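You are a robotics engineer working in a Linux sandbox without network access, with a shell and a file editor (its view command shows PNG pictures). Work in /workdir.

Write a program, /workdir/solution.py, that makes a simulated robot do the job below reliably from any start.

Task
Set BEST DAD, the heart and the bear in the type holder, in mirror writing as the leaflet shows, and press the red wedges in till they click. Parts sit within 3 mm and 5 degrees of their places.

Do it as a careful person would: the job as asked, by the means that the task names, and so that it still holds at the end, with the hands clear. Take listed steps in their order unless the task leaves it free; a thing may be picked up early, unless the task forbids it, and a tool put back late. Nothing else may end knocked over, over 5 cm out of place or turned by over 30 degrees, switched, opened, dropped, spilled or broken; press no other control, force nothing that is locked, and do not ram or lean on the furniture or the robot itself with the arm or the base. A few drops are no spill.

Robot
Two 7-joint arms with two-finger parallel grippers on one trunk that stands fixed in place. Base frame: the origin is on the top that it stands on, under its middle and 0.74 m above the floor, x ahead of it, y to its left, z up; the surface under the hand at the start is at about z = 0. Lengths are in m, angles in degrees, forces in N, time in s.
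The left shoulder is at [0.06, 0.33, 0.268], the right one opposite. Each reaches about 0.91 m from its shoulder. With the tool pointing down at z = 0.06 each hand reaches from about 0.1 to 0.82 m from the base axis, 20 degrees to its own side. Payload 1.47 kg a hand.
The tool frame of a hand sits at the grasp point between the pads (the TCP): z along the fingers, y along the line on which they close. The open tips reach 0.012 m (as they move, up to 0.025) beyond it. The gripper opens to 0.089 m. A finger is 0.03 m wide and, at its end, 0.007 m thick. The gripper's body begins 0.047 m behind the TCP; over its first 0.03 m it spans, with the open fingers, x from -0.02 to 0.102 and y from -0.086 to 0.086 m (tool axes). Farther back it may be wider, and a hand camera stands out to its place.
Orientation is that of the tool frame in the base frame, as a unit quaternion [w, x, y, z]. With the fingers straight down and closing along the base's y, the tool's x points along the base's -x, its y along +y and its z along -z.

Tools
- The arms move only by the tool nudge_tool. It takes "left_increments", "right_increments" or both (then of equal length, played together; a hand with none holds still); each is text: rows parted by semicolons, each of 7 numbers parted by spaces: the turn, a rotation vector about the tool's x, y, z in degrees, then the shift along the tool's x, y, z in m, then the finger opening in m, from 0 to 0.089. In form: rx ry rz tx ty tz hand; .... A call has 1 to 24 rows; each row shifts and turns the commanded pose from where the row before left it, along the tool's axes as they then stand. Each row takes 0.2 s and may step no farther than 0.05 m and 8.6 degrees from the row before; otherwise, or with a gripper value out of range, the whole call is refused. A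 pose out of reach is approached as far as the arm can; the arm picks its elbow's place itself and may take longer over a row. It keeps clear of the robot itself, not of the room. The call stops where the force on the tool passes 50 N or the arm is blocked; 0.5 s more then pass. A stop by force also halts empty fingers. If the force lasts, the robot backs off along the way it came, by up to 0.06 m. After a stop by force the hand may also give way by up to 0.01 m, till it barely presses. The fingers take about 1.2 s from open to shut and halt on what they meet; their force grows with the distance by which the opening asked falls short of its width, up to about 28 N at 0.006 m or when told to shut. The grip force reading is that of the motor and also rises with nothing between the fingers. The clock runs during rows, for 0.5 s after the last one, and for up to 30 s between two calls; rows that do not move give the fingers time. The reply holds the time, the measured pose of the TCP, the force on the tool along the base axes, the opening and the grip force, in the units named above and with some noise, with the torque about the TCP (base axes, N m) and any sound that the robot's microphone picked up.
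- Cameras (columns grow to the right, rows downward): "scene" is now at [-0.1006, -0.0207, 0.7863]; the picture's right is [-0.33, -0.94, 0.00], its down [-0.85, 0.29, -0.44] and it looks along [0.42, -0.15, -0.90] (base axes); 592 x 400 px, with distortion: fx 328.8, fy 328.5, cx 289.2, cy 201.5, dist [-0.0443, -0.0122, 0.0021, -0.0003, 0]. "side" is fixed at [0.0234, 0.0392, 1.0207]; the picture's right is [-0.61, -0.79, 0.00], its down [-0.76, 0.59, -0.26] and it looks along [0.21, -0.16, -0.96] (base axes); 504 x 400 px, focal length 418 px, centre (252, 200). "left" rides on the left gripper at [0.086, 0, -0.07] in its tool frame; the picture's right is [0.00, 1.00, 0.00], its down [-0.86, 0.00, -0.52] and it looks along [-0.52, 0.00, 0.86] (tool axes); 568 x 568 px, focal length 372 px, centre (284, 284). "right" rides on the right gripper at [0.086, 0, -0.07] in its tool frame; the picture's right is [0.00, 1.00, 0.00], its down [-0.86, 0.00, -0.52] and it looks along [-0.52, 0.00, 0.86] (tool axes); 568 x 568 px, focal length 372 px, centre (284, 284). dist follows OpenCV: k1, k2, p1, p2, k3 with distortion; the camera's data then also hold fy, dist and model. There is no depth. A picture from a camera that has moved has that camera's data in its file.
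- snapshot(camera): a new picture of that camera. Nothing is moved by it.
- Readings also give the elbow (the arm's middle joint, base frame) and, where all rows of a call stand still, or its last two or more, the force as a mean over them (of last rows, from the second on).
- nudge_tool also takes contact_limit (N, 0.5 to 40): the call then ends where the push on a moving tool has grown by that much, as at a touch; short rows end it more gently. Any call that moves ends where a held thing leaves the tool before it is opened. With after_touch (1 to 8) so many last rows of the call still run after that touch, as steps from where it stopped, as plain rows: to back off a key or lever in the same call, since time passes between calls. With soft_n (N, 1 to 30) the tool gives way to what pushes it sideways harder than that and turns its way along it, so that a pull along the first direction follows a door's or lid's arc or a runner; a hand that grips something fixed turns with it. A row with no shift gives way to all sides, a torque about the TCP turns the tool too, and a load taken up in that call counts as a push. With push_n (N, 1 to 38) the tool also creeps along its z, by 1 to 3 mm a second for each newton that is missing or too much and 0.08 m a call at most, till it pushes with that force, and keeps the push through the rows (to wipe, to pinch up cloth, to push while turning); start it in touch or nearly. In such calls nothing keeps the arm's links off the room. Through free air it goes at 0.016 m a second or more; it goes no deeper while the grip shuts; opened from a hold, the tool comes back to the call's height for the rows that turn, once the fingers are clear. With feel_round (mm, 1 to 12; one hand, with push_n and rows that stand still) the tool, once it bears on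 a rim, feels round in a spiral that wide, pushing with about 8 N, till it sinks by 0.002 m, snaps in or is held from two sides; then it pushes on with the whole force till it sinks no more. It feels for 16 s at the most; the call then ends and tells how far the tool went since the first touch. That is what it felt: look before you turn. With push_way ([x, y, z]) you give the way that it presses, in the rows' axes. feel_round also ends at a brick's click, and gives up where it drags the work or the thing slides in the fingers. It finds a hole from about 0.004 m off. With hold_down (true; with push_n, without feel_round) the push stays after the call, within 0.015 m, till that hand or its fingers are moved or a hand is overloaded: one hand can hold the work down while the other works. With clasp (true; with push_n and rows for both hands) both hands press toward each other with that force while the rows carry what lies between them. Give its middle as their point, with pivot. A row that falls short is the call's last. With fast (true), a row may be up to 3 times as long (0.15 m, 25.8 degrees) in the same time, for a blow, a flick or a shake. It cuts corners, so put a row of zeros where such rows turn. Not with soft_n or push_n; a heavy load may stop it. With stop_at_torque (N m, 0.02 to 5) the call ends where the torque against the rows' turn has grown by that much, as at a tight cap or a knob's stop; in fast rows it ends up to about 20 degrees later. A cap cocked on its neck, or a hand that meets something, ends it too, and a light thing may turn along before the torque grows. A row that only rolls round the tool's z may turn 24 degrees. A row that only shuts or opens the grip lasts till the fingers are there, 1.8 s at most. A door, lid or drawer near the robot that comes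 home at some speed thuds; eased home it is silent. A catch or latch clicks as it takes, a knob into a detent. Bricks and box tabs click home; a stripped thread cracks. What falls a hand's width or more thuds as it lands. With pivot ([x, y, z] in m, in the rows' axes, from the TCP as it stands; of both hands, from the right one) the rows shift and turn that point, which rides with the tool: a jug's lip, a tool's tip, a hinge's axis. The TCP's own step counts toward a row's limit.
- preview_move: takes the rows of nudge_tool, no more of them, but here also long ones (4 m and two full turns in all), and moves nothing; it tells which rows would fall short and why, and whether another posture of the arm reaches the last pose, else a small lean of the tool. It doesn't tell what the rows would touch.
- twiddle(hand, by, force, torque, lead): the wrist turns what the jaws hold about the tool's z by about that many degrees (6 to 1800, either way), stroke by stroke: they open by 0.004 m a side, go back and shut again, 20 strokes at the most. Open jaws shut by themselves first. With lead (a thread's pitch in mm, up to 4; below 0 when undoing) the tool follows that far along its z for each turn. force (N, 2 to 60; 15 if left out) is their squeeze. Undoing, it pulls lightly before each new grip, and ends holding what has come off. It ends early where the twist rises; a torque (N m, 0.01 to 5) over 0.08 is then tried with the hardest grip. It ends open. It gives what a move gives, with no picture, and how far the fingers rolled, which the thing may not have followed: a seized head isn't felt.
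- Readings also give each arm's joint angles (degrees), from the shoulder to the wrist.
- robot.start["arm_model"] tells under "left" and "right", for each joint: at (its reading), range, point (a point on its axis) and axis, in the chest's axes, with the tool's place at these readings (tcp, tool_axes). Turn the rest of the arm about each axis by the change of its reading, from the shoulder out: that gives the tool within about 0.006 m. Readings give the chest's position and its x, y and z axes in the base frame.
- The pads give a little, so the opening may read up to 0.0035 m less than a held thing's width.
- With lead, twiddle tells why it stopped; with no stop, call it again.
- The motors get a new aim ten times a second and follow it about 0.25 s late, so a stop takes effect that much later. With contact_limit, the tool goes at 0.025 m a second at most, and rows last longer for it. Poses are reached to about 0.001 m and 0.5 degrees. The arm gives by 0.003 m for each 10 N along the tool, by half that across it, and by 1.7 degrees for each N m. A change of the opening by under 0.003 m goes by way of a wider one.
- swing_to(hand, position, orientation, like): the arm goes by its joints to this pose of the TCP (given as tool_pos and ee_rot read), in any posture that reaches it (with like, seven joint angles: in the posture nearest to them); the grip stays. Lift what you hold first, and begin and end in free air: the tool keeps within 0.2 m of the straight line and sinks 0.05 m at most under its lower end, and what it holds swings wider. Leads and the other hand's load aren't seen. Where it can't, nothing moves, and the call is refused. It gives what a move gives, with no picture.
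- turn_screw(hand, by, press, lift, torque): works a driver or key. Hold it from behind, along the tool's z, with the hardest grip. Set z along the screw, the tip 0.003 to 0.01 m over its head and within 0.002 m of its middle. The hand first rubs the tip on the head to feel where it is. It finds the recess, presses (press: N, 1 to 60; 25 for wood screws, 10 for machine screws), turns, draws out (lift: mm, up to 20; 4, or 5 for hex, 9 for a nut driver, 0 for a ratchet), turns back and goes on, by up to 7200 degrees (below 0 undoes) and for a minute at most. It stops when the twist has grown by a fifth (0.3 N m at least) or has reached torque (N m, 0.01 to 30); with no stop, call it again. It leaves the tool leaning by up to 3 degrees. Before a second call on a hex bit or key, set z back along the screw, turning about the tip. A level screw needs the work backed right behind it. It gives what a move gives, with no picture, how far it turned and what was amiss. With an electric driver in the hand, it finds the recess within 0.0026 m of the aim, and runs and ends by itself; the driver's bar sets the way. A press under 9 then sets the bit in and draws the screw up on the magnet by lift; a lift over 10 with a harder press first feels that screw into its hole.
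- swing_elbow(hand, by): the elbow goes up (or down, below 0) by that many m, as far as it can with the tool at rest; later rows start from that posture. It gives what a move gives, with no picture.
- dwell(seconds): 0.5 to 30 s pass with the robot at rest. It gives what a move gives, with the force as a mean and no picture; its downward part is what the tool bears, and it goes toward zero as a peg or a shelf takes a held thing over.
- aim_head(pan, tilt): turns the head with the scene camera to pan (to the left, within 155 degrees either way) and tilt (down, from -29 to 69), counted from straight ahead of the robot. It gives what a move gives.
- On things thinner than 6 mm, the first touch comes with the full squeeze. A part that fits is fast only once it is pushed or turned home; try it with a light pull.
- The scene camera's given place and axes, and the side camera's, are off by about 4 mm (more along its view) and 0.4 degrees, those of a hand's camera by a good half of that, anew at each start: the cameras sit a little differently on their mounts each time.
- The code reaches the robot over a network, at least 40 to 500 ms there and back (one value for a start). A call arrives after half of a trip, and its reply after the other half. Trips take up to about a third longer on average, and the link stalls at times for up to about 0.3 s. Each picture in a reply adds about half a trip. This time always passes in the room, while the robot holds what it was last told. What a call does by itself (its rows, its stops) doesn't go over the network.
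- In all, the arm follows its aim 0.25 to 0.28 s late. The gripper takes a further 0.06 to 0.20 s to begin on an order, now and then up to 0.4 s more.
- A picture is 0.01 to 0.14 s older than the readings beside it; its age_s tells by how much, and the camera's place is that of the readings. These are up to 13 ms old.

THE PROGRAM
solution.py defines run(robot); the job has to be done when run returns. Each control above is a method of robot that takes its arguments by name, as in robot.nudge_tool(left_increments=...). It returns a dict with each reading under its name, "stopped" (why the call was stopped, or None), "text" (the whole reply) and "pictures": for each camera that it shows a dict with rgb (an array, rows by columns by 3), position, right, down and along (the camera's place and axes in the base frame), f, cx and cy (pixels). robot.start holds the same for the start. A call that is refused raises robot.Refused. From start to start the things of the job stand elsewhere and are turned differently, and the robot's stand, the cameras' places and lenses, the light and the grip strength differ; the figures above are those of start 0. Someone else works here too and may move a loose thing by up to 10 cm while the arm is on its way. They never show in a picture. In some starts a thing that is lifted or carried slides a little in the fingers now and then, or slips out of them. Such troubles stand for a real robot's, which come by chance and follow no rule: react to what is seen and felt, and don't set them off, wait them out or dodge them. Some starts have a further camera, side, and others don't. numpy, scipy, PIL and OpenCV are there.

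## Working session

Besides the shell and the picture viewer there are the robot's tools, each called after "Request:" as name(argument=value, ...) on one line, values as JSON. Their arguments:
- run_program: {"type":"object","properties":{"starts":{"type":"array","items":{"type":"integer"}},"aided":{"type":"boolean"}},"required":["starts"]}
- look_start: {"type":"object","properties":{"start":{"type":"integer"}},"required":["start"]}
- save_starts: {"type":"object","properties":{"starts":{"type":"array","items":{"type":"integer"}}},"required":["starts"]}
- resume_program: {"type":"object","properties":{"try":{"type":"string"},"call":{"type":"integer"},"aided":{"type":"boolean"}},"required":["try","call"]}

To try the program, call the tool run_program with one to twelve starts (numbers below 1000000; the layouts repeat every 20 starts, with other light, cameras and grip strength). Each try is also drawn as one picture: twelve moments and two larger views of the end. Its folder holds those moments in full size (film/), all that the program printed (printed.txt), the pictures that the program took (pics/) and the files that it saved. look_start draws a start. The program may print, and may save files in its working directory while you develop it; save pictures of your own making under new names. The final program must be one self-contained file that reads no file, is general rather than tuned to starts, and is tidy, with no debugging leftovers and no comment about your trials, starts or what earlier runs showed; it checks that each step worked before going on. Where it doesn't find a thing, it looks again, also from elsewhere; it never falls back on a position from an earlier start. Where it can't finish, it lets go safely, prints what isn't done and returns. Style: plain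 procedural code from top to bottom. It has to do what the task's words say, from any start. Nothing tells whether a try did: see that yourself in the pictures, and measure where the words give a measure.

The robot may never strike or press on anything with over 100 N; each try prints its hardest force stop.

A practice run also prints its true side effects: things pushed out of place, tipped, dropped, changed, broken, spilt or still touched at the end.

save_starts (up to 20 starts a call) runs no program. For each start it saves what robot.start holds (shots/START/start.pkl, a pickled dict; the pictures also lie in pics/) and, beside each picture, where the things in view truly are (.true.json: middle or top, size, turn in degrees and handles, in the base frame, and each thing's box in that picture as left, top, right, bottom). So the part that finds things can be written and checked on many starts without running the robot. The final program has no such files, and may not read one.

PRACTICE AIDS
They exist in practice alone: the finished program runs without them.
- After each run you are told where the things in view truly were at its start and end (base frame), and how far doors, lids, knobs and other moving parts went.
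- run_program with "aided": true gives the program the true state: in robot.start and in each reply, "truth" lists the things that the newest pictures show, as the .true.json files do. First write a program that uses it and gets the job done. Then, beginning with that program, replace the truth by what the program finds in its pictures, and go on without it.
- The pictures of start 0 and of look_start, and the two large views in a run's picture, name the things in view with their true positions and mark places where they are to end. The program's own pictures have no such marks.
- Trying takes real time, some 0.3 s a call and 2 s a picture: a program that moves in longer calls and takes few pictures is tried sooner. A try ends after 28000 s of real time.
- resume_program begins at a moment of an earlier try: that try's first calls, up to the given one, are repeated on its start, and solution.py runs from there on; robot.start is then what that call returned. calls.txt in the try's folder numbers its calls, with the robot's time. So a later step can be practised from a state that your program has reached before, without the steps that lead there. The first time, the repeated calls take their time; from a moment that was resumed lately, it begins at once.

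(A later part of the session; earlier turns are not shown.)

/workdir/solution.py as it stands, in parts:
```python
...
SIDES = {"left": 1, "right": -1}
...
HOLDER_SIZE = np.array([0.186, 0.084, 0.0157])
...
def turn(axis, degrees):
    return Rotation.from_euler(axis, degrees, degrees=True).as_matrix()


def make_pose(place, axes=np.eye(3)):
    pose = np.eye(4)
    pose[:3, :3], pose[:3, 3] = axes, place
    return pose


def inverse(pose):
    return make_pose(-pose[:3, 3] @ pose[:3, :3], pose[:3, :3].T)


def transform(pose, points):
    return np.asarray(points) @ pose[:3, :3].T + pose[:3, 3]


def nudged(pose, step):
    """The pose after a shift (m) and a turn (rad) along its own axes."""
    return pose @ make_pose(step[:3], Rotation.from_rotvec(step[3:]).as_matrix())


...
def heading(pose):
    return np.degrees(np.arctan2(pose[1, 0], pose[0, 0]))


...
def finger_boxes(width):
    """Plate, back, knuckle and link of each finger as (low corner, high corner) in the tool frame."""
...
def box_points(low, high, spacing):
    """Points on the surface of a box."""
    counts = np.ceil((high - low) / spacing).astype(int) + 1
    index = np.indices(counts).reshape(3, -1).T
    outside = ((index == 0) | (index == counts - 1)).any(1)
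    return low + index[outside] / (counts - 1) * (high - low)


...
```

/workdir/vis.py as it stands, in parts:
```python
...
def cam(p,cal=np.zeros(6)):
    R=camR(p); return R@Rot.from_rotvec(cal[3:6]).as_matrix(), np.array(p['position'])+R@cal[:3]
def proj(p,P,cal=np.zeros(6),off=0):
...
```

Request:
run_program(starts=[2,5,16,17,15,8], aided=true)

```text
start 2: the program ran to its end; ended at 204 s after 120 calls; force stops 0; side effects: pressed on the robot itself with the arm or base; picture: runs/006_start2/film.png
truly, at the start (base frame, m): wood type letter middle [0.424, 0.017, 0.02], turned -70.0 degrees; wood type letter middle [0.35, 0.089, 0.02], turned 50.0 degrees; wood type letter middle [0.405, -0.111, 0.02], turned 14.0 degrees; wood type letter middle [0.223, 0.164, 0.009], turned -46.0 degrees; wood type letter middle [0.216, -0.043, 0.02], turned 149.0 degrees; wood type letter middle [0.178, -0.255, 0.011], turned -64.0 degrees; wood type letter middle [0.155, -0.134, 0.011], turned 42.0 degrees; heart block middle [0.246, -0.374, 0.011], turned 141.0 degrees; bear block middle [0.378, -0.281, 0.02], turned -133.0 degrees; locking wedge middle [0.177, 0.054, 0.01], turned 157.0 degrees; locking wedge middle [0.377, -0.371, 0.01], turned -104.0 degrees; locking wedge middle [0.22, 0.019, 0.019], turned 115.0 degrees; type leaflet middle [0.584, -0.048, 0.133], turned -85.0 degrees; type holder middle [0.32, -0.1, 0.017], turned -90.0 degrees; setting board middle [0.32, -0.1, 0.008], turned -90.0 degrees; light switch rocker middle [0.733, 0.35, 0.453], turned to 7.0 degrees (shut -7.0, open 7.0)
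truly, at the end (base frame, m): wood type letter middle [0.424, 0.017, 0.02], turned -70.0 degrees; wood type letter middle [0.35, 0.089, 0.02], turned 50.0 degrees; wood type letter middle [0.405, -0.111, 0.02], turned 14.0 degrees; wood type letter middle [0.223, 0.164, 0.009], turned -46.0 degrees; wood type letter middle [0.216, -0.043, 0.02], turned 149.0 degrees; wood type letter middle [0.178, -0.255, 0.011], turned -64.0 degrees; wood type letter middle [0.155, -0.134, 0.011], turned 42.0 degrees; heart block middle [0.246, -0.374, 0.011], turned 141.0 degrees; bear block middle [0.378, -0.281, 0.02], turned -133.0 degrees; locking wedge middle [0.177, 0.054, 0.01], turned 157.0 degrees; locking wedge middle [0.377, -0.371, 0.01], turned -104.0 degrees; locking wedge middle [0.22, 0.019, 0.019], turned 115.0 degrees; type holder middle [0.32, -0.1, 0.017], turned -90.0 degrees; setting board middle [0.32, -0.1, 0.008], turned -90.0 degrees; type leaflet middle [0.584, -0.048, 0.133], turned -85.0 degrees
truly, parts that move: light switch rocker turns from -7 (shut) to 7 (open) degrees: 7 at the start, 7 to 7 on the way, 7 at the end

start 5: the program ran to its end; ended at 309 s after 152 calls; force stops 0; side effects: none; picture: runs/006_start5/film.png
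truly, at the start (base frame, m): wood type letter middle [0.458, -0.007, 0.011], turned 81.0 degrees; wood type letter middle [0.249, -0.089, 0.02], turned 28.0 degrees; wood type letter middle [0.217, 0.155, 0.02], turned 153.0 degrees; wood type letter middle [0.423, 0.178, 0.02], turned 139.0 degrees; wood type letter middle [0.157, 0.149, 0.011], turned -15.0 degrees; wood type letter middle [0.12, 0.2, 0.011], turned -124.0 degrees; wood type letter middle [0.386, -0.183, 0.02], turned -161.0 degrees; heart block middle [0.242, -0.287, 0.011], turned -124.0 degrees; bear block middle [0.405, 0.071, 0.02], turned -31.0 degrees; locking wedge middle [0.257, 0.17, 0.019], turned -21.0 degrees; locking wedge middle [0.445, -0.13, 0.009], turned -42.0 degrees; locking wedge middle [0.298, 0.326, 0.01], turned -128.0 degrees; type leaflet middle [0.583, -0.044, 0.133], turned -87.0 degrees; type holder middle [0.32, 0.0, 0.017], turned -90.0 degrees; setting board middle [0.32, 0.0, 0.008], turned -90.0 degrees; guest towel middle [0.447, 0.549, 0.023], its own corners [[0.572, 0.578, 0.001], [0.459, 0.59, 0.004], [0.301, 0.606, 0.003], [0.434, 0.506, 0.017]], 18% lying open
truly, at the end (base frame, m): wood type letter middle [0.458, -0.007, 0.011], turned 81.0 degrees; wood type letter middle [0.249, -0.089, 0.02], turned 28.0 degrees; wood type letter middle [0.217, 0.155, 0.02], turned 153.0 degrees; wood type letter middle [0.423, 0.178, 0.02], turned 139.0 degrees; wood type letter middle [0.157, 0.149, 0.011], turned -15.0 degrees; wood type letter middle [0.12, 0.2, 0.011], turned -124.0 degrees; wood type letter middle [0.386, -0.183, 0.02], turned -161.0 degrees; heart block middle [0.147, -0.266, 0.011], turned -125.0 degrees; bear block middle [0.405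, 0.071, 0.02], turned -31.0 degrees; locking wedge middle [0.257, 0.17, 0.019], turned -21.0 degrees; locking wedge middle [0.445, -0.13, 0.009], turned -42.0 degrees; locking wedge middle [0.298, 0.326, 0.01], turned -128.0 degrees; blue t-shirt middle [0.417, -0.529, 0.032], its own corners (two of the hem, then the upper outer ends) [[0.496, -0.525, 0.001], [0.424, -0.533, 0.001], [0.368, -0.431, 0.001], [0.472, -0.606, 0.001]], the middle of its top edge [0.333, -0.507, 0.005], 21% lying open; guest towel middle [0.447, 0.549, 0.023], its own corners [[0.572, 0.578, 0.001], [0.459, 0.59, 0.004], [0.301, 0.606, 0.003], [0.434, 0.506, 0.017]], 18% lying open; light switch rocker middle [0.734, 0.45, 0.453], turned to 7.0 degrees (shut -7.0, open 7.0)
truly, parts that move: light switch rocker turns from -7 (shut) to 7 (open) degrees: 7 at the start, 7 to 7 on the way, 7 at the end

start 16: the program ran to its end; ended at 194 s after 111 calls; force stops 0; side effects: none; picture: runs/006_start16/film.png
truly, at the start (base frame, m): wood type letter middle [0.109, -0.057, 0.011], turned -130.0 degrees; wood type letter middle [0.11, 0.064, 0.011], turned -95.0 degrees; wood type letter middle [0.398, 0.138, 0.008], turned -101.0 degrees; wood type letter middle [0.135, 0.162, 0.011], turned 79.0 degrees; wood type letter middle [0.166, -0.085, 0.02], turned -93.0 degrees; wood type letter middle [0.192, 0.273, 0.011], turned -99.0 degrees; wood type letter middle [0.294, -0.316, 0.011], turned 102.0 degrees; heart block middle [0.12, -0.15, 0.011], turned 171.0 degrees; bear block middle [0.237, -0.259, 0.017], turned -93.0 degrees; locking wedge middle [0.335, 0.094, 0.019], turned 180.0 degrees; locking wedge middle [0.398, -0.13, 0.01], turned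 -96.0 degrees; locking wedge middle [0.125, 0.219, 0.01], turned -36.0 degrees; type leaflet middle [0.521, -0.033, 0.133], turned -93.0 degrees; type holder middle [0.27, 0.0, 0.017], turned -90.0 degrees; setting board middle [0.27, 0.0, 0.008], turned -90.0 degrees; blue t-shirt middle [0.367, -0.529, 0.032], its own corners (two of the hem, then the upper outer ends) [[0.446, -0.524, 0.001], [0.374, -0.533, 0.001], [0.318, -0.431, 0.001], [0.422, -0.606, 0.001]], the middle of its top edge [0.283, -0.507, 0.005], 21% lying open
truly, at the end (base frame, m): wood type letter middle [0.109, -0.057, 0.011], turned -130.0 degrees; wood type letter middle [0.11, 0.064, 0.011], turned -95.0 degrees; wood type letter middle [0.407, 0.197, 0.008], turned -167.0 degrees; wood type letter middle [0.135, 0.162, 0.011], turned 79.0 degrees; wood type letter middle [0.166, -0.085, 0.02], turned -93.0 degrees; wood type letter middle [0.192, 0.273, 0.011], turned -99.0 degrees; wood type letter middle [0.294, -0.316, 0.011], turned 102.0 degrees; heart block middle [0.12, -0.15, 0.011], turned 171.0 degrees; bear block middle [0.237, -0.259, 0.017], turned -93.0 degrees; locking wedge middle [0.335, 0.094, 0.019], turned 180.0 degrees; locking wedge middle [0.398, -0.13, 0.01], turned -96.0 degrees; locking wedge middle [0.125, 0.219, 0.01], turned -36.0 degrees; blue t-shirt middle [0.367, -0.529, 0.032], its own corners (two of the hem, then the upper outer ends) [[0.446, -0.524, 0.001], [0.374, -0.533, 0.001], [0.318, -0.431, 0.001], [0.422, -0.606, 0.001]], the middle of its top edge [0.283, -0.507, 0.005], 21% lying open; guest towel middle [0.397, 0.549, 0.023], its own corners [[0.522, 0.578, 0.001], [0.409, 0.591, 0.004], [0.251, 0.606, 0.003], [0.384, 0.507, 0.017]],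 18% lying open

start 17: the program ran to its end; ended at 245 s after 137 calls; force stops 0; side effects: none; picture: runs/006_start17/film.png
truly, at the start (base frame, m): wood type letter middle [0.189, -0.092, 0.02], turned 26.0 degrees; wood type letter middle [0.166, 0.14, 0.02], turned 134.0 degrees; wood type letter middle [0.346, 0.102, 0.02], turned 64.0 degrees; wood type letter middle [0.41, 0.323, 0.011], turned 166.0 degrees; wood type letter middle [0.36, -0.001, 0.02], turned 66.0 degrees; wood type letter middle [0.165, 0.33, 0.011], turned -17.0 degrees; wood type letter middle [0.093, -0.084, 0.011], turned -128.0 degrees; heart block middle [0.281, 0.204, 0.02], turned -89.0 degrees; bear block middle [0.158, 0.044, 0.019], turned 99.0 degrees; locking wedge middle [0.12, 0.104, 0.01], turned 169.0 degrees; locking wedge middle [0.366, 0.04, 0.019], turned 30.0 degrees; locking wedge middle [0.406, 0.079, 0.011], turned 79.0 degrees; type leaflet middle [0.538, 0.106, 0.133], turned -91.0 degrees; type holder middle [0.27, 0.05, 0.017], turned -90.0 degrees; setting board middle [0.27, 0.05, 0.008], turned -90.0 degrees; guest towel middle [0.397, 0.599, 0.023], its own corners [[0.522, 0.628, 0.001], [0.409, 0.641, 0.004], [0.251, 0.656, 0.003], [0.384, 0.557, 0.017]], 18% lying open
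truly, at the end (base frame, m): wood type letter middle [0.189, -0.092, 0.02], turned 26.0 degrees; wood type letter middle [0.166, 0.14, 0.02], turned 134.0 degrees; wood type letter middle [0.346, 0.102, 0.02], turned 64.0 degrees; wood type letter middle [0.41, 0.323, 0.011], turned 166.0 degrees; wood type letter middle [0.36, -0.001, 0.02], turned 66.0 degrees; wood type letter middle [0.165, 0.33, 0.011], turned -17.0 degrees; wood type letter middle [0.093, -0.084, 0.011], turned -128.0 degrees; heart block middle [0.281, 0.204, 0.02], turned -89.0 degrees; bear block middle [0.158, 0.044, 0.019], turned 99.0 degrees; locking wedge middle [0.12, 0.104, 0.01], turned 169.0 degrees; locking wedge middle [0.366, 0.04, 0.019], turned 30.0 degrees; locking wedge middle [0.406, 0.079, 0.011], turned 79.0 degrees; blue t-shirt middle [0.367, -0.479, 0.032], its own corners (two of the hem, then the upper outer ends) [[0.446, -0.474, 0.001], [0.374, -0.483, 0.001], [0.318, -0.381, 0.001], [0.422, -0.556, 0.001]], the middle of its top edge [0.283, -0.457, 0.005], 21% lying open; guest towel middle [0.397, 0.599, 0.023], its own corners [[0.522, 0.628, 0.001], [0.409, 0.641, 0.004], [0.251, 0.656, 0.003], [0.384, 0.557, 0.017]], 18% lying open

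start 15: the program ran to its end; ended at 222 s after 136 calls; force stops 0; side effects: none; picture: runs/006_start15/film.png
truly, at the start (base frame, m): wood type letter middle [0.181, -0.134, 0.011], turned 139.0 degrees; wood type letter middle [0.239, -0.002, 0.02], turned 55.0 degrees; wood type letter middle [0.217, 0.22, 0.02], turned 61.0 degrees; wood type letter middle [0.184, 0.177, 0.009], turned -101.0 degrees; wood type letter middle [0.285, 0.279, 0.02], turned 14.0 degrees; wood type letter middle [0.143, -0.023, 0.011], turned -171.0 degrees; wood type letter middle [0.217, -0.216, 0.011], turned 25.0 degrees; heart block middle [0.417, 0.093, 0.02], turned 148.0 degrees; bear block middle [0.357, -0.084, 0.02], turned 173.0 degrees; locking wedge middle [0.155, 0.206, 0.01], turned -172.0 degrees; locking wedge middle [0.266, -0.121, 0.019], turned -128.0 degrees; locking wedge middle [0.198, 0.318, 0.009], turned -41.0 degrees; type holder middle [0.32, 0.1, 0.017], turned -90.0 degrees; type leaflet middle [0.573, 0.019, 0.133], turned -93.0 degrees; setting board middle [0.32, 0.1, 0.008], turned -90.0 degrees; blue t-shirt middle [0.417, -0.429, 0.032], its own corners (two of the hem, then the upper outer ends) [[0.496, -0.425, 0.001], [0.424, -0.433, 0.001], [0.368, -0.331, 0.001], [0.472, -0.506, 0.001]], the middle of its top edge [0.333, -0.407, 0.005], 21% lying open
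truly, at the end (base frame, m): wood type letter middle [0.181, -0.134, 0.011], turned 139.0 degrees; wood type letter middle [0.239, -0.002, 0.02], turned 55.0 degrees; wood type letter middle [0.217, 0.22, 0.02], turned 61.0 degrees; wood type letter middle [0.184, 0.177, 0.009], turned -101.0 degrees; wood type letter middle [0.285, 0.279, 0.02], turned 14.0 degrees; wood type letter middle [0.143, -0.023, 0.011], turned -171.0 degrees; wood type letter middle [0.217, -0.216, 0.011], turned 25.0 degrees; heart block middle [0.417, 0.093, 0.02], turned 148.0 degrees; bear block middle [0.357, -0.084, 0.02], turned 173.0 degrees; locking wedge middle [0.155, 0.206, 0.01], turned -172.0 degrees; locking wedge middle [0.266, -0.121, 0.019], turned -128.0 degrees; locking wedge middle [0.198, 0.318, 0.009], turned -41.0 degrees; blue t-shirt middle [0.417, -0.429, 0.032], its own corners (two of the hem, then the upper outer ends) [[0.496, -0.425, 0.001], [0.424, -0.433, 0.001], [0.368, -0.331, 0.001], [0.472, -0.506, 0.001]], the middle of its top edge [0.333, -0.407, 0.005], 21% lying open; guest towel middle [0.447, 0.649, 0.023], its own corners [[0.572, 0.678, 0.001], [0.459, 0.69, 0.004], [0.301, 0.706, 0.003], [0.434, 0.606, 0.017]], 18% lying open

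start 8: the program ran to its end; ended at 209 s after 123 calls; force stops 0; side effects: none; picture: runs/006_start8/film.png
truly, at the start (base frame, m): wood type letter middle [0.4, 0.244, 0.011], turned 96.0 degrees; wood type letter middle [0.328, 0.271, 0.02], turned -159.0 degrees; wood type letter middle [0.399, 0.163, 0.008], turned -174.0 degrees; wood type letter middle [0.32, -0.091, 0.02], turned -171.0 degrees; wood type letter middle [0.232, 0.323, 0.02], turned -124.0 degrees; wood type letter middle [0.119, 0.179, 0.011], turned 124.0 degrees; wood type letter middle [0.364, 0.011, 0.02], turned 88.0 degrees; heart block middle [0.11, 0.027, 0.011], turned -25.0 degrees; bear block middle [0.172, 0.079, 0.02], turned -134.0 degrees; locking wedge middle [0.222, 0.272, 0.019], turned -92.0 degrees; locking wedge middle [0.177, 0.201, 0.019], turned -59.0 degrees; locking wedge middle [0.19, 0.153, 0.019], turned 41.0 degrees; type leaflet middle [0.525, 0.027, 0.133], turned -89.0 degrees; type holder middle [0.27, 0.1, 0.017], turned -90.0 degrees; setting board middle [0.27, 0.1, 0.008], turned -90.0 degrees
truly, at the end (base frame, m): wood type letter middle [0.4, 0.244, 0.011], turned 96.0 degrees; wood type letter middle [0.328, 0.271, 0.02], turned -159.0 degrees; wood type letter middle [0.399, 0.163, 0.008], turned -174.0 degrees; wood type letter middle [0.32, -0.091, 0.02], turned -171.0 degrees; wood type letter middle [0.232, 0.323, 0.02], turned -124.0 degrees; wood type letter middle [0.119, 0.179, 0.011], turned 124.0 degrees; wood type letter middle [0.364, 0.011, 0.02], turned 88.0 degrees; heart block middle [0.11, 0.027, 0.011], turned -25.0 degrees; bear block middle [0.172, 0.079, 0.02], turned -134.0 degrees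; locking wedge middle [0.222, 0.272, 0.019], turned -92.0 degrees; locking wedge middle [0.177, 0.201, 0.019], turned -59.0 degrees; locking wedge middle [0.19, 0.153, 0.019], turned 41.0 degrees; blue t-shirt middle [0.367, -0.429, 0.032], its own corners (two of the hem, then the upper outer ends) [[0.446, -0.425, 0.001], [0.374, -0.433, 0.001], [0.318, -0.331, 0.001], [0.422, -0.506, 0.001]], the middle of its top edge [0.283, -0.407, 0.005], 21% lying open; guest towel middle [0.397, 0.649, 0.023], its own corners [[0.522, 0.678, 0.001], [0.409, 0.69, 0.004], [0.251, 0.706, 0.003], [0.384, 0.606, 0.017]], 18% lying open
```

```bash
cd /workdir; ls runs; grep -hv '^$' runs/*_start2/printed.txt | cut -c1-900; for d in runs/00[7-9]* runs/01*; do grep -h '^go' $d/printed.txt | cut -c1-50,130-270; done
```

```text
002_start0
003_start0
004_start1
005_start14
006_start15
006_start16
006_start17
006_start2
006_start5
006_start8
go left [ 0.1657 -0.2636  0.1   ] [215.   0.   0.] err [ 0.2  5.  -0.6] [ 0.  -0.1  0.3] w 0.0888 0.0 F [-0.2, 0.3, 0.0]  108.9 []
go left [ 0.1683 -0.1409  0.1   ] [-27.   0.   0.] err [ -1.6 -90.9  -0.3] [  0.    0.  174.9] w 0.0888 0.1 F [0.1, 0.0, 0.6]  112.5 ["left hand out of reach, approached as far as the arm can: row 1 (row 1: the arm would meet the robot's body; short by 0.004 m and 8.0 degrees)"]
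go left [ 0.1683 -0.1409  0.071 ] [-27.   0.   0.] err [  0.4 -11.9   3.4] [ 0.1 -0.1 22. ] w 0.0888 0.0 F [0.5, 0.2, 0.6]  117.3 ["left hand out of reach, approached as far as the arm can: row 20 (row 20: the arm would meet the robot's body; short by 0.003 m and 6.0 degrees)"]
{'stopped': None, 'text': 'every row is in reach', 'every row is in reach': '', 'truth': [{'name': 'wood type letter', 'centre': [0.424, 0.017, 0.02], 'size': [0.018, 0.022, 0.023], 'yaw': -70.0, 'tilt': 0, 'foot_top_z': [0.009, 0.032]}, {'name': 'wood type letter', 'centre': [0.35, 0.089, 0.02], 'size': [0.016, 0.022, 0.023], 'yaw': 50.0, 'tilt': 0, 'foot_top_z': [0.009, 0.032]}, {'name': 'wood type letter', 'centre': [0.405, -0.111, 0.02], 'size': [0.015, 0.022, 0.023], 'yaw': 14.0, 'tilt': 0, 'foot_top_z': [0.009, 0.032]}, {'name': 'wood type letter', 'centre': [0.223, 0.164, 0.009], 'size': [0.017, 0.022, 0.023], 'yaw': -46.0, 'tilt': 90, 'foot_top_z': [0.0, 0.017]}, {'name': 'wood type letter', 'centre': [0.216, -0.043, 0.02], 'size': [0.019, 0.022, 0.023], 'yaw': 149.0, 'tilt': 0, 'foot_top_z': [0.009, 0.032]}, {'name': 'wood type letter', 'centre': [0.178, -0.255, 0.011], 'size': 
{'stopped': None, 'text': "left hand would fall short: row 2 (row 2: the arm would meet the robot's body; short by 0.825 m and 0.0 degrees; another posture of the arm reaches the last pose)", 'left hand would fall short': "row 2 (row 2: the arm would meet the robot's body; short by 0.825 m and 0.0 degrees; another posture of the arm reaches the last pose)", 'truth': [{'name': 'wood type letter', 'centre': [0.424, 0.017, 0.02], 'size': [0.018, 0.022, 0.023], 'yaw': -70.0, 'tilt': 0, 'foot_top_z': [0.009, 0.032]}, {'name': 'wood type letter', 'centre': [0.35, 0.089, 0.02], 'size': [0.016, 0.022, 0.023], 'yaw': 50.0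, 'tilt': 0, 'foot_top_z': [0.009, 0.032]}, {'name': 'wood type letter', 'centre': [0.405, -0.111, 0.02], 'size': [0.015, 0.022, 0.023], 'yaw': 14.0, 'tilt': 0, 'foot_top_z': [0.009, 0.032]}, {'name': 'wood type letter', 'centre': [0.223, 0.164, 0.009], 'size': [0.017, 0.022, 0.0
go left [0.33 0.45 0.31] [90.  0.  0.] err [-146.9 -546.5  -99. ] [  0.4  -0.4 127. ] w 0.0888 0.0 F [-0.4, 0.1, 0.2]  121.6 ["left hand out of reach, approached as far as the arm can: row 2 (row 2: the arm would meet the robot's body; short by 0.013 m and 3.0 degrees)"]
go right [ 0.3  -0.1   0.13] [-180.   20.    0.] err [  8.2  -8.8 -12.9] [ 10.2  -8.2 -37.4] w 0.089 0.1 F [0.0, 0.6, -0.7]  135.9 ['right hand out of reach, approached as far as the arm can: row 9 (row 9: the arm would meet the other arm; short by 0.003 m and 7.0 degrees)']
go right [ 0.32 -0.08  0.1 ] [-270.    0.    0.] err [-11.7 -28.8  17.1] [  12.5    6.5 -128.2] w 0.089 0.1 F [0.2, -0.4, 1.0]  137.5 ['right hand out of reach, approached as far as the arm can: row 1 (row 1: the arm would meet the other arm; short by 0.002 m and 7.0 degrees)']
go right [0.2133 0.1754 0.2   ] [-230.    0.    0.] err [ 30.6 -43.4   2.5] [  0.3  -0.1 -26.1] w 0.089 0.1 F [0.0, 0.1, 0.3]  172.4 []
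go right [0.2133 0.1754 0.069 ] [-230.    0.    0.] err [ 30.6 -43.1 132.4] [  0.3  -0.1 -26.1] w 0.089 0.0 F [0.5, 0.1, 0.9]  173.4 ['right hand out of reach, approached as far as the arm can: row 1 (row 1: joint 1 at its end (1 is at the shoulder); short by 0.035 m and 6.0 degrees)']
go right [0.2439 0.1323 0.1   ] [-204.   -0.    0.] err [ 0.4  0.1 94.3] [ 0.1 -0.   0.6] w 0.089 0.1 F [0.4, 0.2, 0.9]  175.0 ['right hand out of reach, approached as far as the arm can: row 1 (row 1: joint 1 at its end (1 is at the shoulder); short by 0.028 m and 0.0 degrees)']
go right [ 0.2411 -0.3598  0.1   ] [-251.    0.    0.] err [  1.3 410.5  77.8] [  0.3  -0.5 -39.2] w 0.089 0.0 F [0.4, 0.6, 0.5]  176.5 ['right hand out of reach, approached as far as the arm can: row 3 (row 3: the arm would meet the other arm; short by 0.042 m and 4.0 degrees)']
go right [ 0.2411 -0.3598  0.071 ] [-251.    0.    0.] err [  2.3 374.3  96.3] [ -0.9   0.8 -33.8] w 0.0884 0.2 F [0.3, 12.6, 2.2]  178.8 ['right hand out of reach, approached as far as the arm can: row 2 (row 2: the arm would meet the other arm; short by 0.042 m and 4.0 degrees)']
go right [0.2434 0.0145 0.1   ] [-217.    0.   -1.] err [ 0.3 -0.1 67.2] [-0.1  0.1  0. ] w 0.0884 0.1 F [0.3, 12.9, 2.1]  180.4 ['right hand out of reach, approached as far as the arm can: row 1 (row 1: the arm would meet the other arm; short by 0.033 m and 0.0 degrees)']
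go right [ 0.3693 -0.2688  0.1   ] [-234.    0.    0.] err [-121.   266.    64.4] [ -3.    5.  -11.4] w 0.0889 0.1 F [-2.6, -1.8, -0.6] stopped in row 2 (left hand): the arm was blocked (hand on t 181.9 []
go right [ 0.3693 -0.2688  0.08  ] [-234.    0.    0.] err [-110.5  251.6   81.2] [ -2.9   3.8 -10.6] w 0.0889 0.1 F [0.2, 0.3, 0.5] stopped in row 2 (left hand): the arm was blocked (hand on t 183.2 []
go right [ 0.3658 -0.2897  0.1   ] [-144.    0.    0.] err [-106.   264.4   -0.6] [-4.3  0.6 76. ] w 0.0889 0.0 F [0.5, -0.5, -0.4]  186.8 ['right hand out of reach, approached as far as the arm can: row 1 (row 1: the arm would meet the other arm; short by 0.017 m and 5.0 degrees)']
go right [ 0.3658 -0.2897  0.08  ] [-144.    0.    0.] err [-105.8  264.5   19.4] [-4.5  0.6 76.1] w 0.0889 0.1 F [0.0, 1.0, -0.5]  187.8 ['right hand out of reach, approached as far as the arm can: row 1 (row 1: the arm would meet the other arm; short by 0.026 m and 7.0 degrees)']
go right [0.1635 0.0605 0.1   ] [-206.    0.    0.] err [ 83.9 -74.   -0.3] [-2.7  2.5 13. ] w 0.0889 0.1 F [-1.5, 0.9, 0.3]  190.7 ['right hand out of reach, approached as far as the arm can: row 1 (row 1: the arm would meet the other arm; short by 0.026 m and 3.0 degrees)']
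go right [0.1635 0.0605 0.07  ] [-206.    0.    0.] err [ 83.1 -73.6  29.3] [-2.8  2.4 13. ] w 0.0889 0.0 F [0.4, 0.0, -0.7]  191.7 ['right hand out of reach, approached as far as the arm can: row 1 (row 1: the arm would meet the other arm; short by 0.038 m and 5.0 degrees)']
go right [ 0.3869 -0.3597  0.1   ] [-311.    0.    0.] err [-1.382e+02  3.430e+02  2.000e-01] [  0.3   3.9 -91.6] w 0.0889 0.1 F [0.4, 0.3, 0.1]  194.6 ['right hand out of reach, approached as far as the arm can: row 1 (row 1: the arm would meet the other arm; short by 0.025 m and 6.0 degrees)']
go right [ 0.3869 -0.3597  0.07  ] [-311.    0.    0.] err [-138.3  343.1   30.2] [  0.3   3.9 -91.6] w 0.0889 0.1 F [0.3, 0.9, 0.5]  195.7 ['right hand out of reach, approached as far as the arm can: row 1 (row 1: the arm would meet the other arm; short by 0.028 m and 7.0 degrees)']
go right [0.2056 0.0231 0.1   ] [-196.    0.    0.] err [ 42.9 -39.7   0.1] [-2.9  1.7 23.5] w 0.0889 0.0 F [-0.6, -0.8, 0.1]  198.5 ['right hand out of reach, approached as far as the arm can: row 1 (row 1: the arm would meet the other arm; short by 0.013 m and 6.0 degrees)']
go right [0.2056 0.0231 0.079 ] [-196.    0.    0.] err [ 42.8 -39.7  21.1] [-2.9  1.7 23.5] w 0.0889 0.0 F [-0.2, -0.8, -0.2]  199.6 ['right hand out of reach, approached as far as the arm can: row 1 (row 1: the arm would meet the other arm; short by 0.017 m and 6.0 degrees)']
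go right [ 0.2484 -0.0166  0.2   ] [-219.    2.   -2.] err [ -0.5  -1.2 -60.6] [-0.5  0.5  0.3] w 0.0889 0.2 F [-1.7, 0.2, -2.3] stopped in row 3 (left hand): the arm was blocked (forearm o 201.8 []
go right [ 0.33 -0.45  0.31] [-90.   0.   0.] err [ -81.6  430.7 -167.9] [ -5.9  -1.8 129.1] w 0.0889 0.1 F [-0.2, 5.6, -1.6] stopped in row 2 (left hand): the arm was blocked (hand on t 203.4 ['right hand out of reach, approached as far as the arm can: row 2 (row 2: the arm would meet the other arm; short by 0.016 m and 5.0 degrees)']grep: runs/00[7-9]*/printed.txt: No such file or directory
grep: runs/01*/printed.txt: No such file or directory
```

```bash
cd /workdir
cat > src/c_vision.py <<'E'


# ---------------------------------------------------------------- matching edge models to pictures

def make_view(picture, mount_error, width):
    """A hand camera's picture with its corrected pose, its sharp gradients and a mask of what the hand hides."""
    u, _, vt = np.linalg.svd(np.array([picture["right"], picture["down"], picture["along"]]).T)
    told = make_pose(picture["position"], u @ vt)
    view = {"told": told, "camera": nudged(told, mount_error), "rgb": picture["rgb"], "f": picture["f"],
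            "centre": np.array([picture["cx"], picture["cy"]]) - 0.5, "tool": told @ inverse(CAMERA_MOUNT)}
    image = picture["rgb"].astype(np.float32)
    sharp = cv2.GaussianBlur(image, (0, 0), 0.7) - 0.8 * cv2.GaussianBlur(image, (0, 0), 3.0)
    level = cv2.GaussianBlur(image.mean(2), (0, 0), 5.0)[..., None] + 15
    view["gx"], view["gy"] = (cv2.Sobel(sharp, cv2.CV_32F, dx, 1 - dx, scale=1 / 8) / level for dx in (1, 0))
    hidden = np.zeros(image.shape[:2], np.uint8)
    hidden[-38:] = 1
    for low, high in finger_boxes(width):
        high = np.maximum(high, [0, -1, -0.04])
        corners = box_points(np.maximum(low, [-1, -1, -0.05]), high, 1.0)
        pixels = project(view, transform(view["tool"], corners))
        cv2.fillConvexPoly(hidden, cv2.convexHull(np.round(pixels).astype(np.int32)), 1)
    view["free"] = cv2.erode(1 - hidden, np.ones((7, 7), np.uint8), borderValue=0)
    return view


def project(view, points):
    seen = (points - view["camera"][:3, 3]) @ view["camera"][:3, :3]
    return seen[..., :2] / np.maximum(seen[..., 2:], 0.005) * view["f"] + view["centre"]


def sample(image, pixels):
    grid = pixels.astype(np.float32).reshape(len(pixels), -1, 2)
    values = cv2.remap(image, grid, None, cv2.INTER_LINEAR, borderMode=cv2.BORDER_CONSTANT)
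    return values.reshape(pixels.shape[:-1] + image.shape[2:])


def seen_edges(view, model, poses):
    """Model points as the view shows them at one or many poses: points, pixels, normals and weights."""
    axes, place = poses[..., :3, :3], poses[..., None, :3, 3]
    back = np.swapaxes(axes, -1, -2)
    sight = (view["camera"][:3, 3] - place) @ axes - model["points"]
    distance = np.linalg.norm(sight, axis=-1)
    face, side = ((sight * model[key]).sum(-1) / distance for key in ("face", "side"))
    points = model["points"] - ((side > 0) * model["relief"])[..., None] * model["face"]
    placed = points @ back + place
    pixels = project(view, placed)
    along = project(view, placed + 1e-4 * model["along"] @ back) - pixels
    length = np.linalg.norm(along, axis=-1) + 1e-9
    normals = np.stack([-along[..., 1], along[..., 0]], -1) / length[..., None]
    facing = np.where(model["printed"], (face - 0.15) / 0.3, (np.maximum(face, side) - 0.02) / 0.1)
    column, row = (np.clip(np.round(pixels[..., k]), 0, view["free"].shape[1 - k] - 1).astype(int) for k in (0, 1))
    weights = np.clip(facing, 0, 1) * np.minimum(length * distance / view["f"] / 1e-4, 1) * view["free"][row, column]
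    return points, pixels, normals, weights * model["weight"]


def edge_strength(gx, gy, normals, dark_inside):
    """How much the gradients look like an edge with these normals; printed edges must darken inwards."""
    across = gx * normals[..., :1] + gy * normals[..., 1:]
    lengthwise = gy * normals[..., :1] - gx * normals[..., 1:]
    plain = np.sqrt((across ** 2).sum(-1))
    strength = np.where(dark_inside, 1.7 * across[..., 1], plain)
    return np.maximum(strength - np.sqrt((lengthwise ** 2).sum(-1)), 0), plain


def evidence(strength, dark_inside):
    return strength / (strength + np.where(dark_inside, 0.08, 0.025))


def find_edges(view, model, pose, reach):
    """Search along each seen model point's normal, up to reach (m), for the likeliest edge in the picture."""
    points, pixels, normals, weights = seen_edges(view, model, pose)
    use = weights > 0.05
    if not use.any():
        return None
    points, pixels, normals, weights = points[use], pixels[use], normals[use], weights[use]
    dark_inside = model["dark_inside"][use, None]
    span = max(reach * view["f"] / np.linalg.norm(pose[:3, 3] - view["camera"][:3, 3]), 1.0)
    steps = np.arange(-np.ceil(span) - 1, np.ceil(span) + 1.1, 0.5)
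    line = pixels[:, None] + steps[:, None] * normals[:, None]
    strength, plain = edge_strength(sample(view["gx"], line), sample(view["gy"], line), normals[:, None], dark_inside)
    before, here, after = plain[:, :-4], plain[:, 2:-2], plain[:, 4:]
    peak = (here >= plain[:, 1:-3]) & (here > plain[:, 3:-1])
    offsets = steps[2:-2] + np.clip(0.5 * (after - before) / np.maximum(2 * here - before - after, 1e-6), -0.5, 0.5)
    merit = peak * evidence(strength[:, 2:-2], dark_inside) * np.exp(-0.5 * (offsets / span) ** 2)
    best = (np.arange(len(points)), merit.argmax(1))
    return {"points": points, "normals": normals, "pixels": pixels + offsets[best][:, None] * normals,
            "merit": merit[best], "weights": weights, "span": span}


def match_score(views, model, pose):
    """Edge length that the pictures bear out beyond chance, and the share of the model's edges that they bear out."""
    found = [edges for view in views if (edges := find_edges(view, model, pose, 0.0005))]
    length = sum(edges["weights"].sum() for edges in found)
    borne = sum(edges["weights"] @ edges["merit"] for edges in found)
    return borne - CHANCE * length, borne / max(length, 20.0)


def fit_pose(views, model, pose, slack, frame=np.eye(3), mount_slack=None, reaches=(0.0016, 0.001, 0.0007, 0.0005)):
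    """Move the model onto the pictures' edges.

    slack says how far the pose may be off along and about the axes of frame (m, rad). With mount_slack the error of
    the camera's mount is fitted too, and the views are corrected by it. Returns the pose and that error.
    """
    scale = np.concatenate([slack, [] if mount_slack is None else mount_slack])

    def apply(values):
        step = values * scale
        axes = Rotation.from_rotvec(frame @ step[3:6]).as_matrix() @ pose[:3, :3]
        if mount_slack is not None:
            for view in views:
                view["camera"] = nudged(view["told"], step[6:])
        return make_pose(pose[:3, 3] + frame @ step[:3], axes)

    def misses(values, found):
        moved = apply(values)
        return np.concatenate([((project(view, transform(moved, edges["points"])) - edges["pixels"])
                                * edges["normals"]).sum(1) / edges["span"] for view, edges in found])

    values = np.zeros(len(scale))
    for reach in reaches:
        moved = apply(values)
        found = [(view, edges) for view in views if (edges := find_edges(view, model, moved, reach))]
        if not found:
            break
        trust = np.concatenate([edges["weights"] * edges["merit"] for _, edges in found])
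        miss = misses(values, found)
        slopes = np.stack([misses(values + 1e-3 * unit, found) - miss for unit in np.eye(len(scale))], 1) / 1e-3
        step = np.zeros(len(scale))
        for _ in range(4):
            weighted = slopes.T * (trust / (0.25 + (miss + slopes @ step) ** 2))
            step = -np.linalg.solve(weighted @ slopes + np.eye(len(scale)), weighted @ miss + values)
        values = values + step
    return apply(values), (values * scale)[6:]
E
cat > src/b_models.py <<'E'


# ---------------------------------------------------------------- edge models

CAMERA_MOUNT = make_pose([0.086, 0, -0.07], turn("y", -31.26) @ turn("z", 90))
CHANCE = 0.25
HOLDER_OPENINGS = [
    "-1,9.5 85,9.5 85,32.5 -1,32.5",
    "-14,-32.5 85,-32.5 85,-9.5 -14,-9.5",
    "-66,-26.5 -24.9,-26.5 -24.9,26.5 -66,26.5 -66,11.5 -84.5,11.5 -84.5,-11.5 -66,-11.5"]


def outline(text):
    return np.array([pair.split(",") for pair in text.split()], float) / 1000


def edge_rows(points, along, face, side, weight=1.0, relief=0.0, printed=False, dark_inside=False):
    values = {"along": along, "face": face, "side": side}
    flags = {"weight": weight, "relief": relief, "printed": printed, "dark_inside": dark_inside}
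    return {"points": points, **{key: np.broadcast_to(value, points.shape) for key, value in values.items()},
            **{key: np.full(len(points), value) for key, value in flags.items()}}


def joined(pieces):
    return {key: np.concatenate([piece[key] for piece in pieces]) for key in pieces[0]}


def box_edges(size, spacing):
    pieces, unit = [], np.eye(3)
    for axis in range(3):
        count = max(int(size[axis] / spacing), 2)
        line = ((np.arange(count) + 0.5) / count - 0.5)[:, None] * (size[axis] - 0.001) * unit[axis]
        for face in (unit[axis - 1], -unit[axis - 1]):
            for side in (unit[axis - 2], -unit[axis - 2]):
                pieces.append(edge_rows(line + (face + side) * size / 2, unit[axis], face, side))
    return pieces


def outline_edges(corners, plane, spacing, **flags):
    """Points along a closed outline, which runs anticlockwise round its inside, in the x-y plane of a pose."""
    closed = np.vstack([corners, corners[:1]])
    run = np.concatenate([[0], np.cumsum(np.linalg.norm(np.diff(closed, axis=0), axis=1))])
    at = np.arange(spacing / 2, run[-1], spacing)
    flat = np.stack([np.interp(at, run, closed[:, 0]), np.interp(at, run, closed[:, 1]), 0 * at], 1)
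    along = np.pad(np.diff(closed, axis=0)[np.searchsorted(run, at) - 1], ((0, 0), (0, 1)))
    along = along / np.linalg.norm(along, axis=1, keepdims=True) @ plane[:3, :3].T
    return edge_rows(transform(plane, flat), along, plane[:3, 2], np.cross(along, plane[:3, 2]), printed=True, **flags)


def holder_model():
    """The edges of the holder's top; its frame lies in the middle of that face, x to the right and y ahead."""
    rim = HOLDER_SIZE[:2] / 2 * [[-1, -1], [1, -1], [1, 1], [-1, 1]]
    return joined([outline_edges(corners, np.eye(4), 0.003) for corners in [rim] + [outline(t) for t in HOLDER_OPENINGS]])


HOLDER_MODEL = holder_model()
E
cat > dev.py <<'E'
import pickle,json,glob,time,sys
exec(''.join(open(f).read() for f in sorted(glob.glob('/workdir/src/[a-d]_*.py'))))
np.set_printoptions(precision=2,suppress=True,linewidth=180)
KN=['B','E','S','T','D','A','D','heart','bear','wedge','wedge','wedge']
def load(s):
    S,T=pickle.load(open(f'/workdir/runs/006_start{s}/shots.pkl','rb')); return S,T
HS=np.array([.005,.005,.001,.003,.003,.03]); MS=np.array([.003,.003,.005,.005,.005,.005])
def calib(S,T,side,sel=None):
    H=[t for t in T if t['name']=='type holder'][0]['centre']
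    V=[make_view(p,np.zeros(6),w) for tag,sd,p,w in S if tag=='holder' and sd==side]
    if sel: V=[V[i] for i in sel]
    pose,m=fit_pose(V,HOLDER_MODEL,make_pose([H[0],H[1],0.0247],turn('z',-90)),HS,mount_slack=MS,reaches=(.005,.004,.003,.002,.001,.0007,.0005,.0005))
    return pose,m,V,H
def draw(view,model,pose,half=0.03,size=260,col=(0,255,0)):
    c=project(view,pose[:3,3]); r=half*view['f']/np.linalg.norm(pose[:3,3]-view['camera'][:3,3]); k=size/2/r
    M=np.array([[k,0,size/2-k*c[0]],[0,k,size/2-k*c[1]]]); im=cv2.warpAffine(view['rgb'][...,::-1].copy(),M,(size,size),flags=cv2.INTER_CUBIC)
    if model is not None:
        _,px,n,w=seen_edges(view,model,pose)
        for p in px[w>0.05]: cv2.circle(im,tuple(np.round((k*p+M[:,2])*16).astype(int)),12,col,-1,cv2.LINE_AA,4)
    return im
def sheet(ims,n,name):
    ims=list(ims)
    while len(ims)%n: ims.append(ims[0]*0)
    cv2.imwrite('/workdir/v/'+name,np.vstack([np.hstack(ims[i:i+n]) for i in range(0,len(ims),n)]))
E
cat > /tmp/c.py <<'E'
exec(open('/workdir/dev.py').read())
cal={}
for s in (2,5,16,17,15,8):
    S,T=load(s)
    for side in SIDES:
        for sel in (None,(0,1,2)):
            t=time.time(); pose,m,V,H=calib(S,T,side,sel)
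            if sel is None: cal[s,side]=m
            print(s,side[0],len(V),(pose[:3,3]-[H[0],H[1],0])*1000,round(heading(pose),2),m[:3]*1000,np.degrees(m[3:]),np.round([match_score([v],HOLDER_MODEL,pose)[1] for v in V],2),round(time.time()-t,2))
pickle.dump(cal,open('/workdir/cal.pkl','wb'))
S,T=load(5); ims=[]
for tag,sd,p,w in S:
    if tag=='survey':
        v=make_view(p,cal[5,sd],w); im=v['rgb'][...,::-1].copy(); im[v['free']==0]//=2; im[v['free']==0,1]+=50; ims.append(im)
sheet(ims,3,'a.png'); print(v['tool'].round(4))
E
python3 /tmp/c.py
```

```text
2 l 4 [-0.52 -0.01 24.58] -90.34 [0.08 0.79 2.04] [-0.08 -0.28  0.22] [0.81 0.81 0.8  0.8 ] 0.17
2 l 3 [-0.52  0.   24.59] -90.52 [0.02 0.88 2.01] [-0.06 -0.29  0.4 ] [0.81 0.81 0.8 ] 0.13
2 r 4 [ 0.35 -0.   25.05] -90.56 [0.94 0.83 2.13] [ 0.09 -0.15  0.61] [0.83 0.81 0.81 0.8 ] 0.14
2 r 3 [ 0.23 -0.32 24.74] -90.03 [0.13 1.11 2.47] [0.13 0.18 0.17] [0.83 0.81 0.81] 0.13
5 l 4 [-0.15  0.56 25.11] -90.13 [-0.6   1.81 -2.73] [0.08 0.02 0.05] [0.8  0.81 0.83 0.81] 0.22
5 l 3 [-0.17  0.61 25.21] -90.32 [-0.59  1.93 -2.9 ] [ 0.1  -0.01  0.23] [0.79 0.81 0.84] 0.18
5 r 4 [-0.21  0.08 25.21] -90.3 [ 0.06  2.41 -5.84] [ 0.27 -0.    0.48] [0.82 0.81 0.81 0.82] 0.21
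5 r 3 [-0.22  0.09 24.93] -90.39 [ 0.08  2.62 -5.54] [ 0.35 -0.02  0.57] [0.83 0.81 0.81] 0.18
16 l 4 [ 0.73  0.28 24.91] -89.89 [0.62 2.66 0.48] [ 0.03  0.01 -0.04] [0.84 0.86 0.83 0.84] 0.2
16 l 3 [ 0.75  0.27 24.51] -89.96 [0.67 2.95 0.89] [ 0.14 -0.01  0.02] [0.85 0.86 0.84] 0.17
16 r 4 [-0.1   0.3  25.65] -90.02 [-0.82  0.49 -2.98] [ 0.11 -0.07  0.21] [0.85 0.83 0.84 0.84] 0.19
16 r 3 [-0.09  0.28 25.44] -90.06 [-0.84  0.73 -2.78] [ 0.19 -0.06  0.25] [0.86 0.83 0.84] 0.15
17 l 4 [-0.3  -1.05 24.54] -89.74 [-2.22  1.13 -2.56] [0.22 0.04 0.07] [0.89 0.89 0.89 0.82] 0.13
17 l 3 [-1.26 -1.06 24.56] -89.71 [-0.45  0.75 -3.14] [ 0.13 -0.04 -0.02] [0.89 0.89 0.89] 0.12
17 r 4 [ 0.22  0.2  25.39] -90.32 [ 0.05  0.6  -4.94] [-0.07 -0.23 -0.02] [0.84 0.83 0.83 0.84] 0.18
17 r 3 [ 0.23  0.03 24.86] -90.22 [-0.13  0.99 -4.35] [ 0.07 -0.16 -0.11] [0.85 0.83 0.85] 0.17
15 l 4 [-0.17 -0.35 24.46] -89.84 [ 0.92  2.04 -0.29] [0.13 0.1  0.03] [0.83 0.83 0.84 0.84] 0.15
15 l 3 [-0.17 -0.32 24.25] -89.82 [ 1.05  2.4  -0.12] [ 0.24  0.07 -0.02] [0.83 0.83 0.85] 0.13
15 r 4 [ 0.19  0.05 25.76] -90.13 [-0.17  0.98 -4.22] [-0.01 -0.01  0.21] [0.85 0.84 0.83 0.85] 0.14
15 r 3 [ 0.18  0.06 25.73] -90.06 [-0.05  1.09 -4.24] [ 0.02 -0.03  0.13] [0.85 0.84 0.83] 0.13
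8 l 4 [ 0.2   0.8  25.05] -90.22 [-1.41  0.14 -5.09] [-0.05 -0.17  0.19] [0.82 0.83 0.84 0.86] 0.15
8 l 3 [ 0.19  0.71 24.93] -90.16 [-1.51  0.78 -5.04] [ 0.13 -0.13  0.12] [0.82 0.83 0.85] 0.15
8 r 4 [-0.09 -0.02 25.36] -90.22 [-0.62 -1.37 -0.9 ] [ 0.39 -0.25  0.38] [0.84 0.82 0.82 0.85] 0.2
8 r 3 [-0.11 -0.06 25.29] -90.12 [-0.6  -1.09 -0.9 ] [ 0.48 -0.24  0.27] [0.83 0.82 0.82] 0.17
[[ 0.    1.   -0.    0.29]
 [ 0.97 -0.    0.25 -0.14]
 [ 0.25 -0.   -0.97  0.3 ]
 [ 0.    0.    0.    1.  ]]
```

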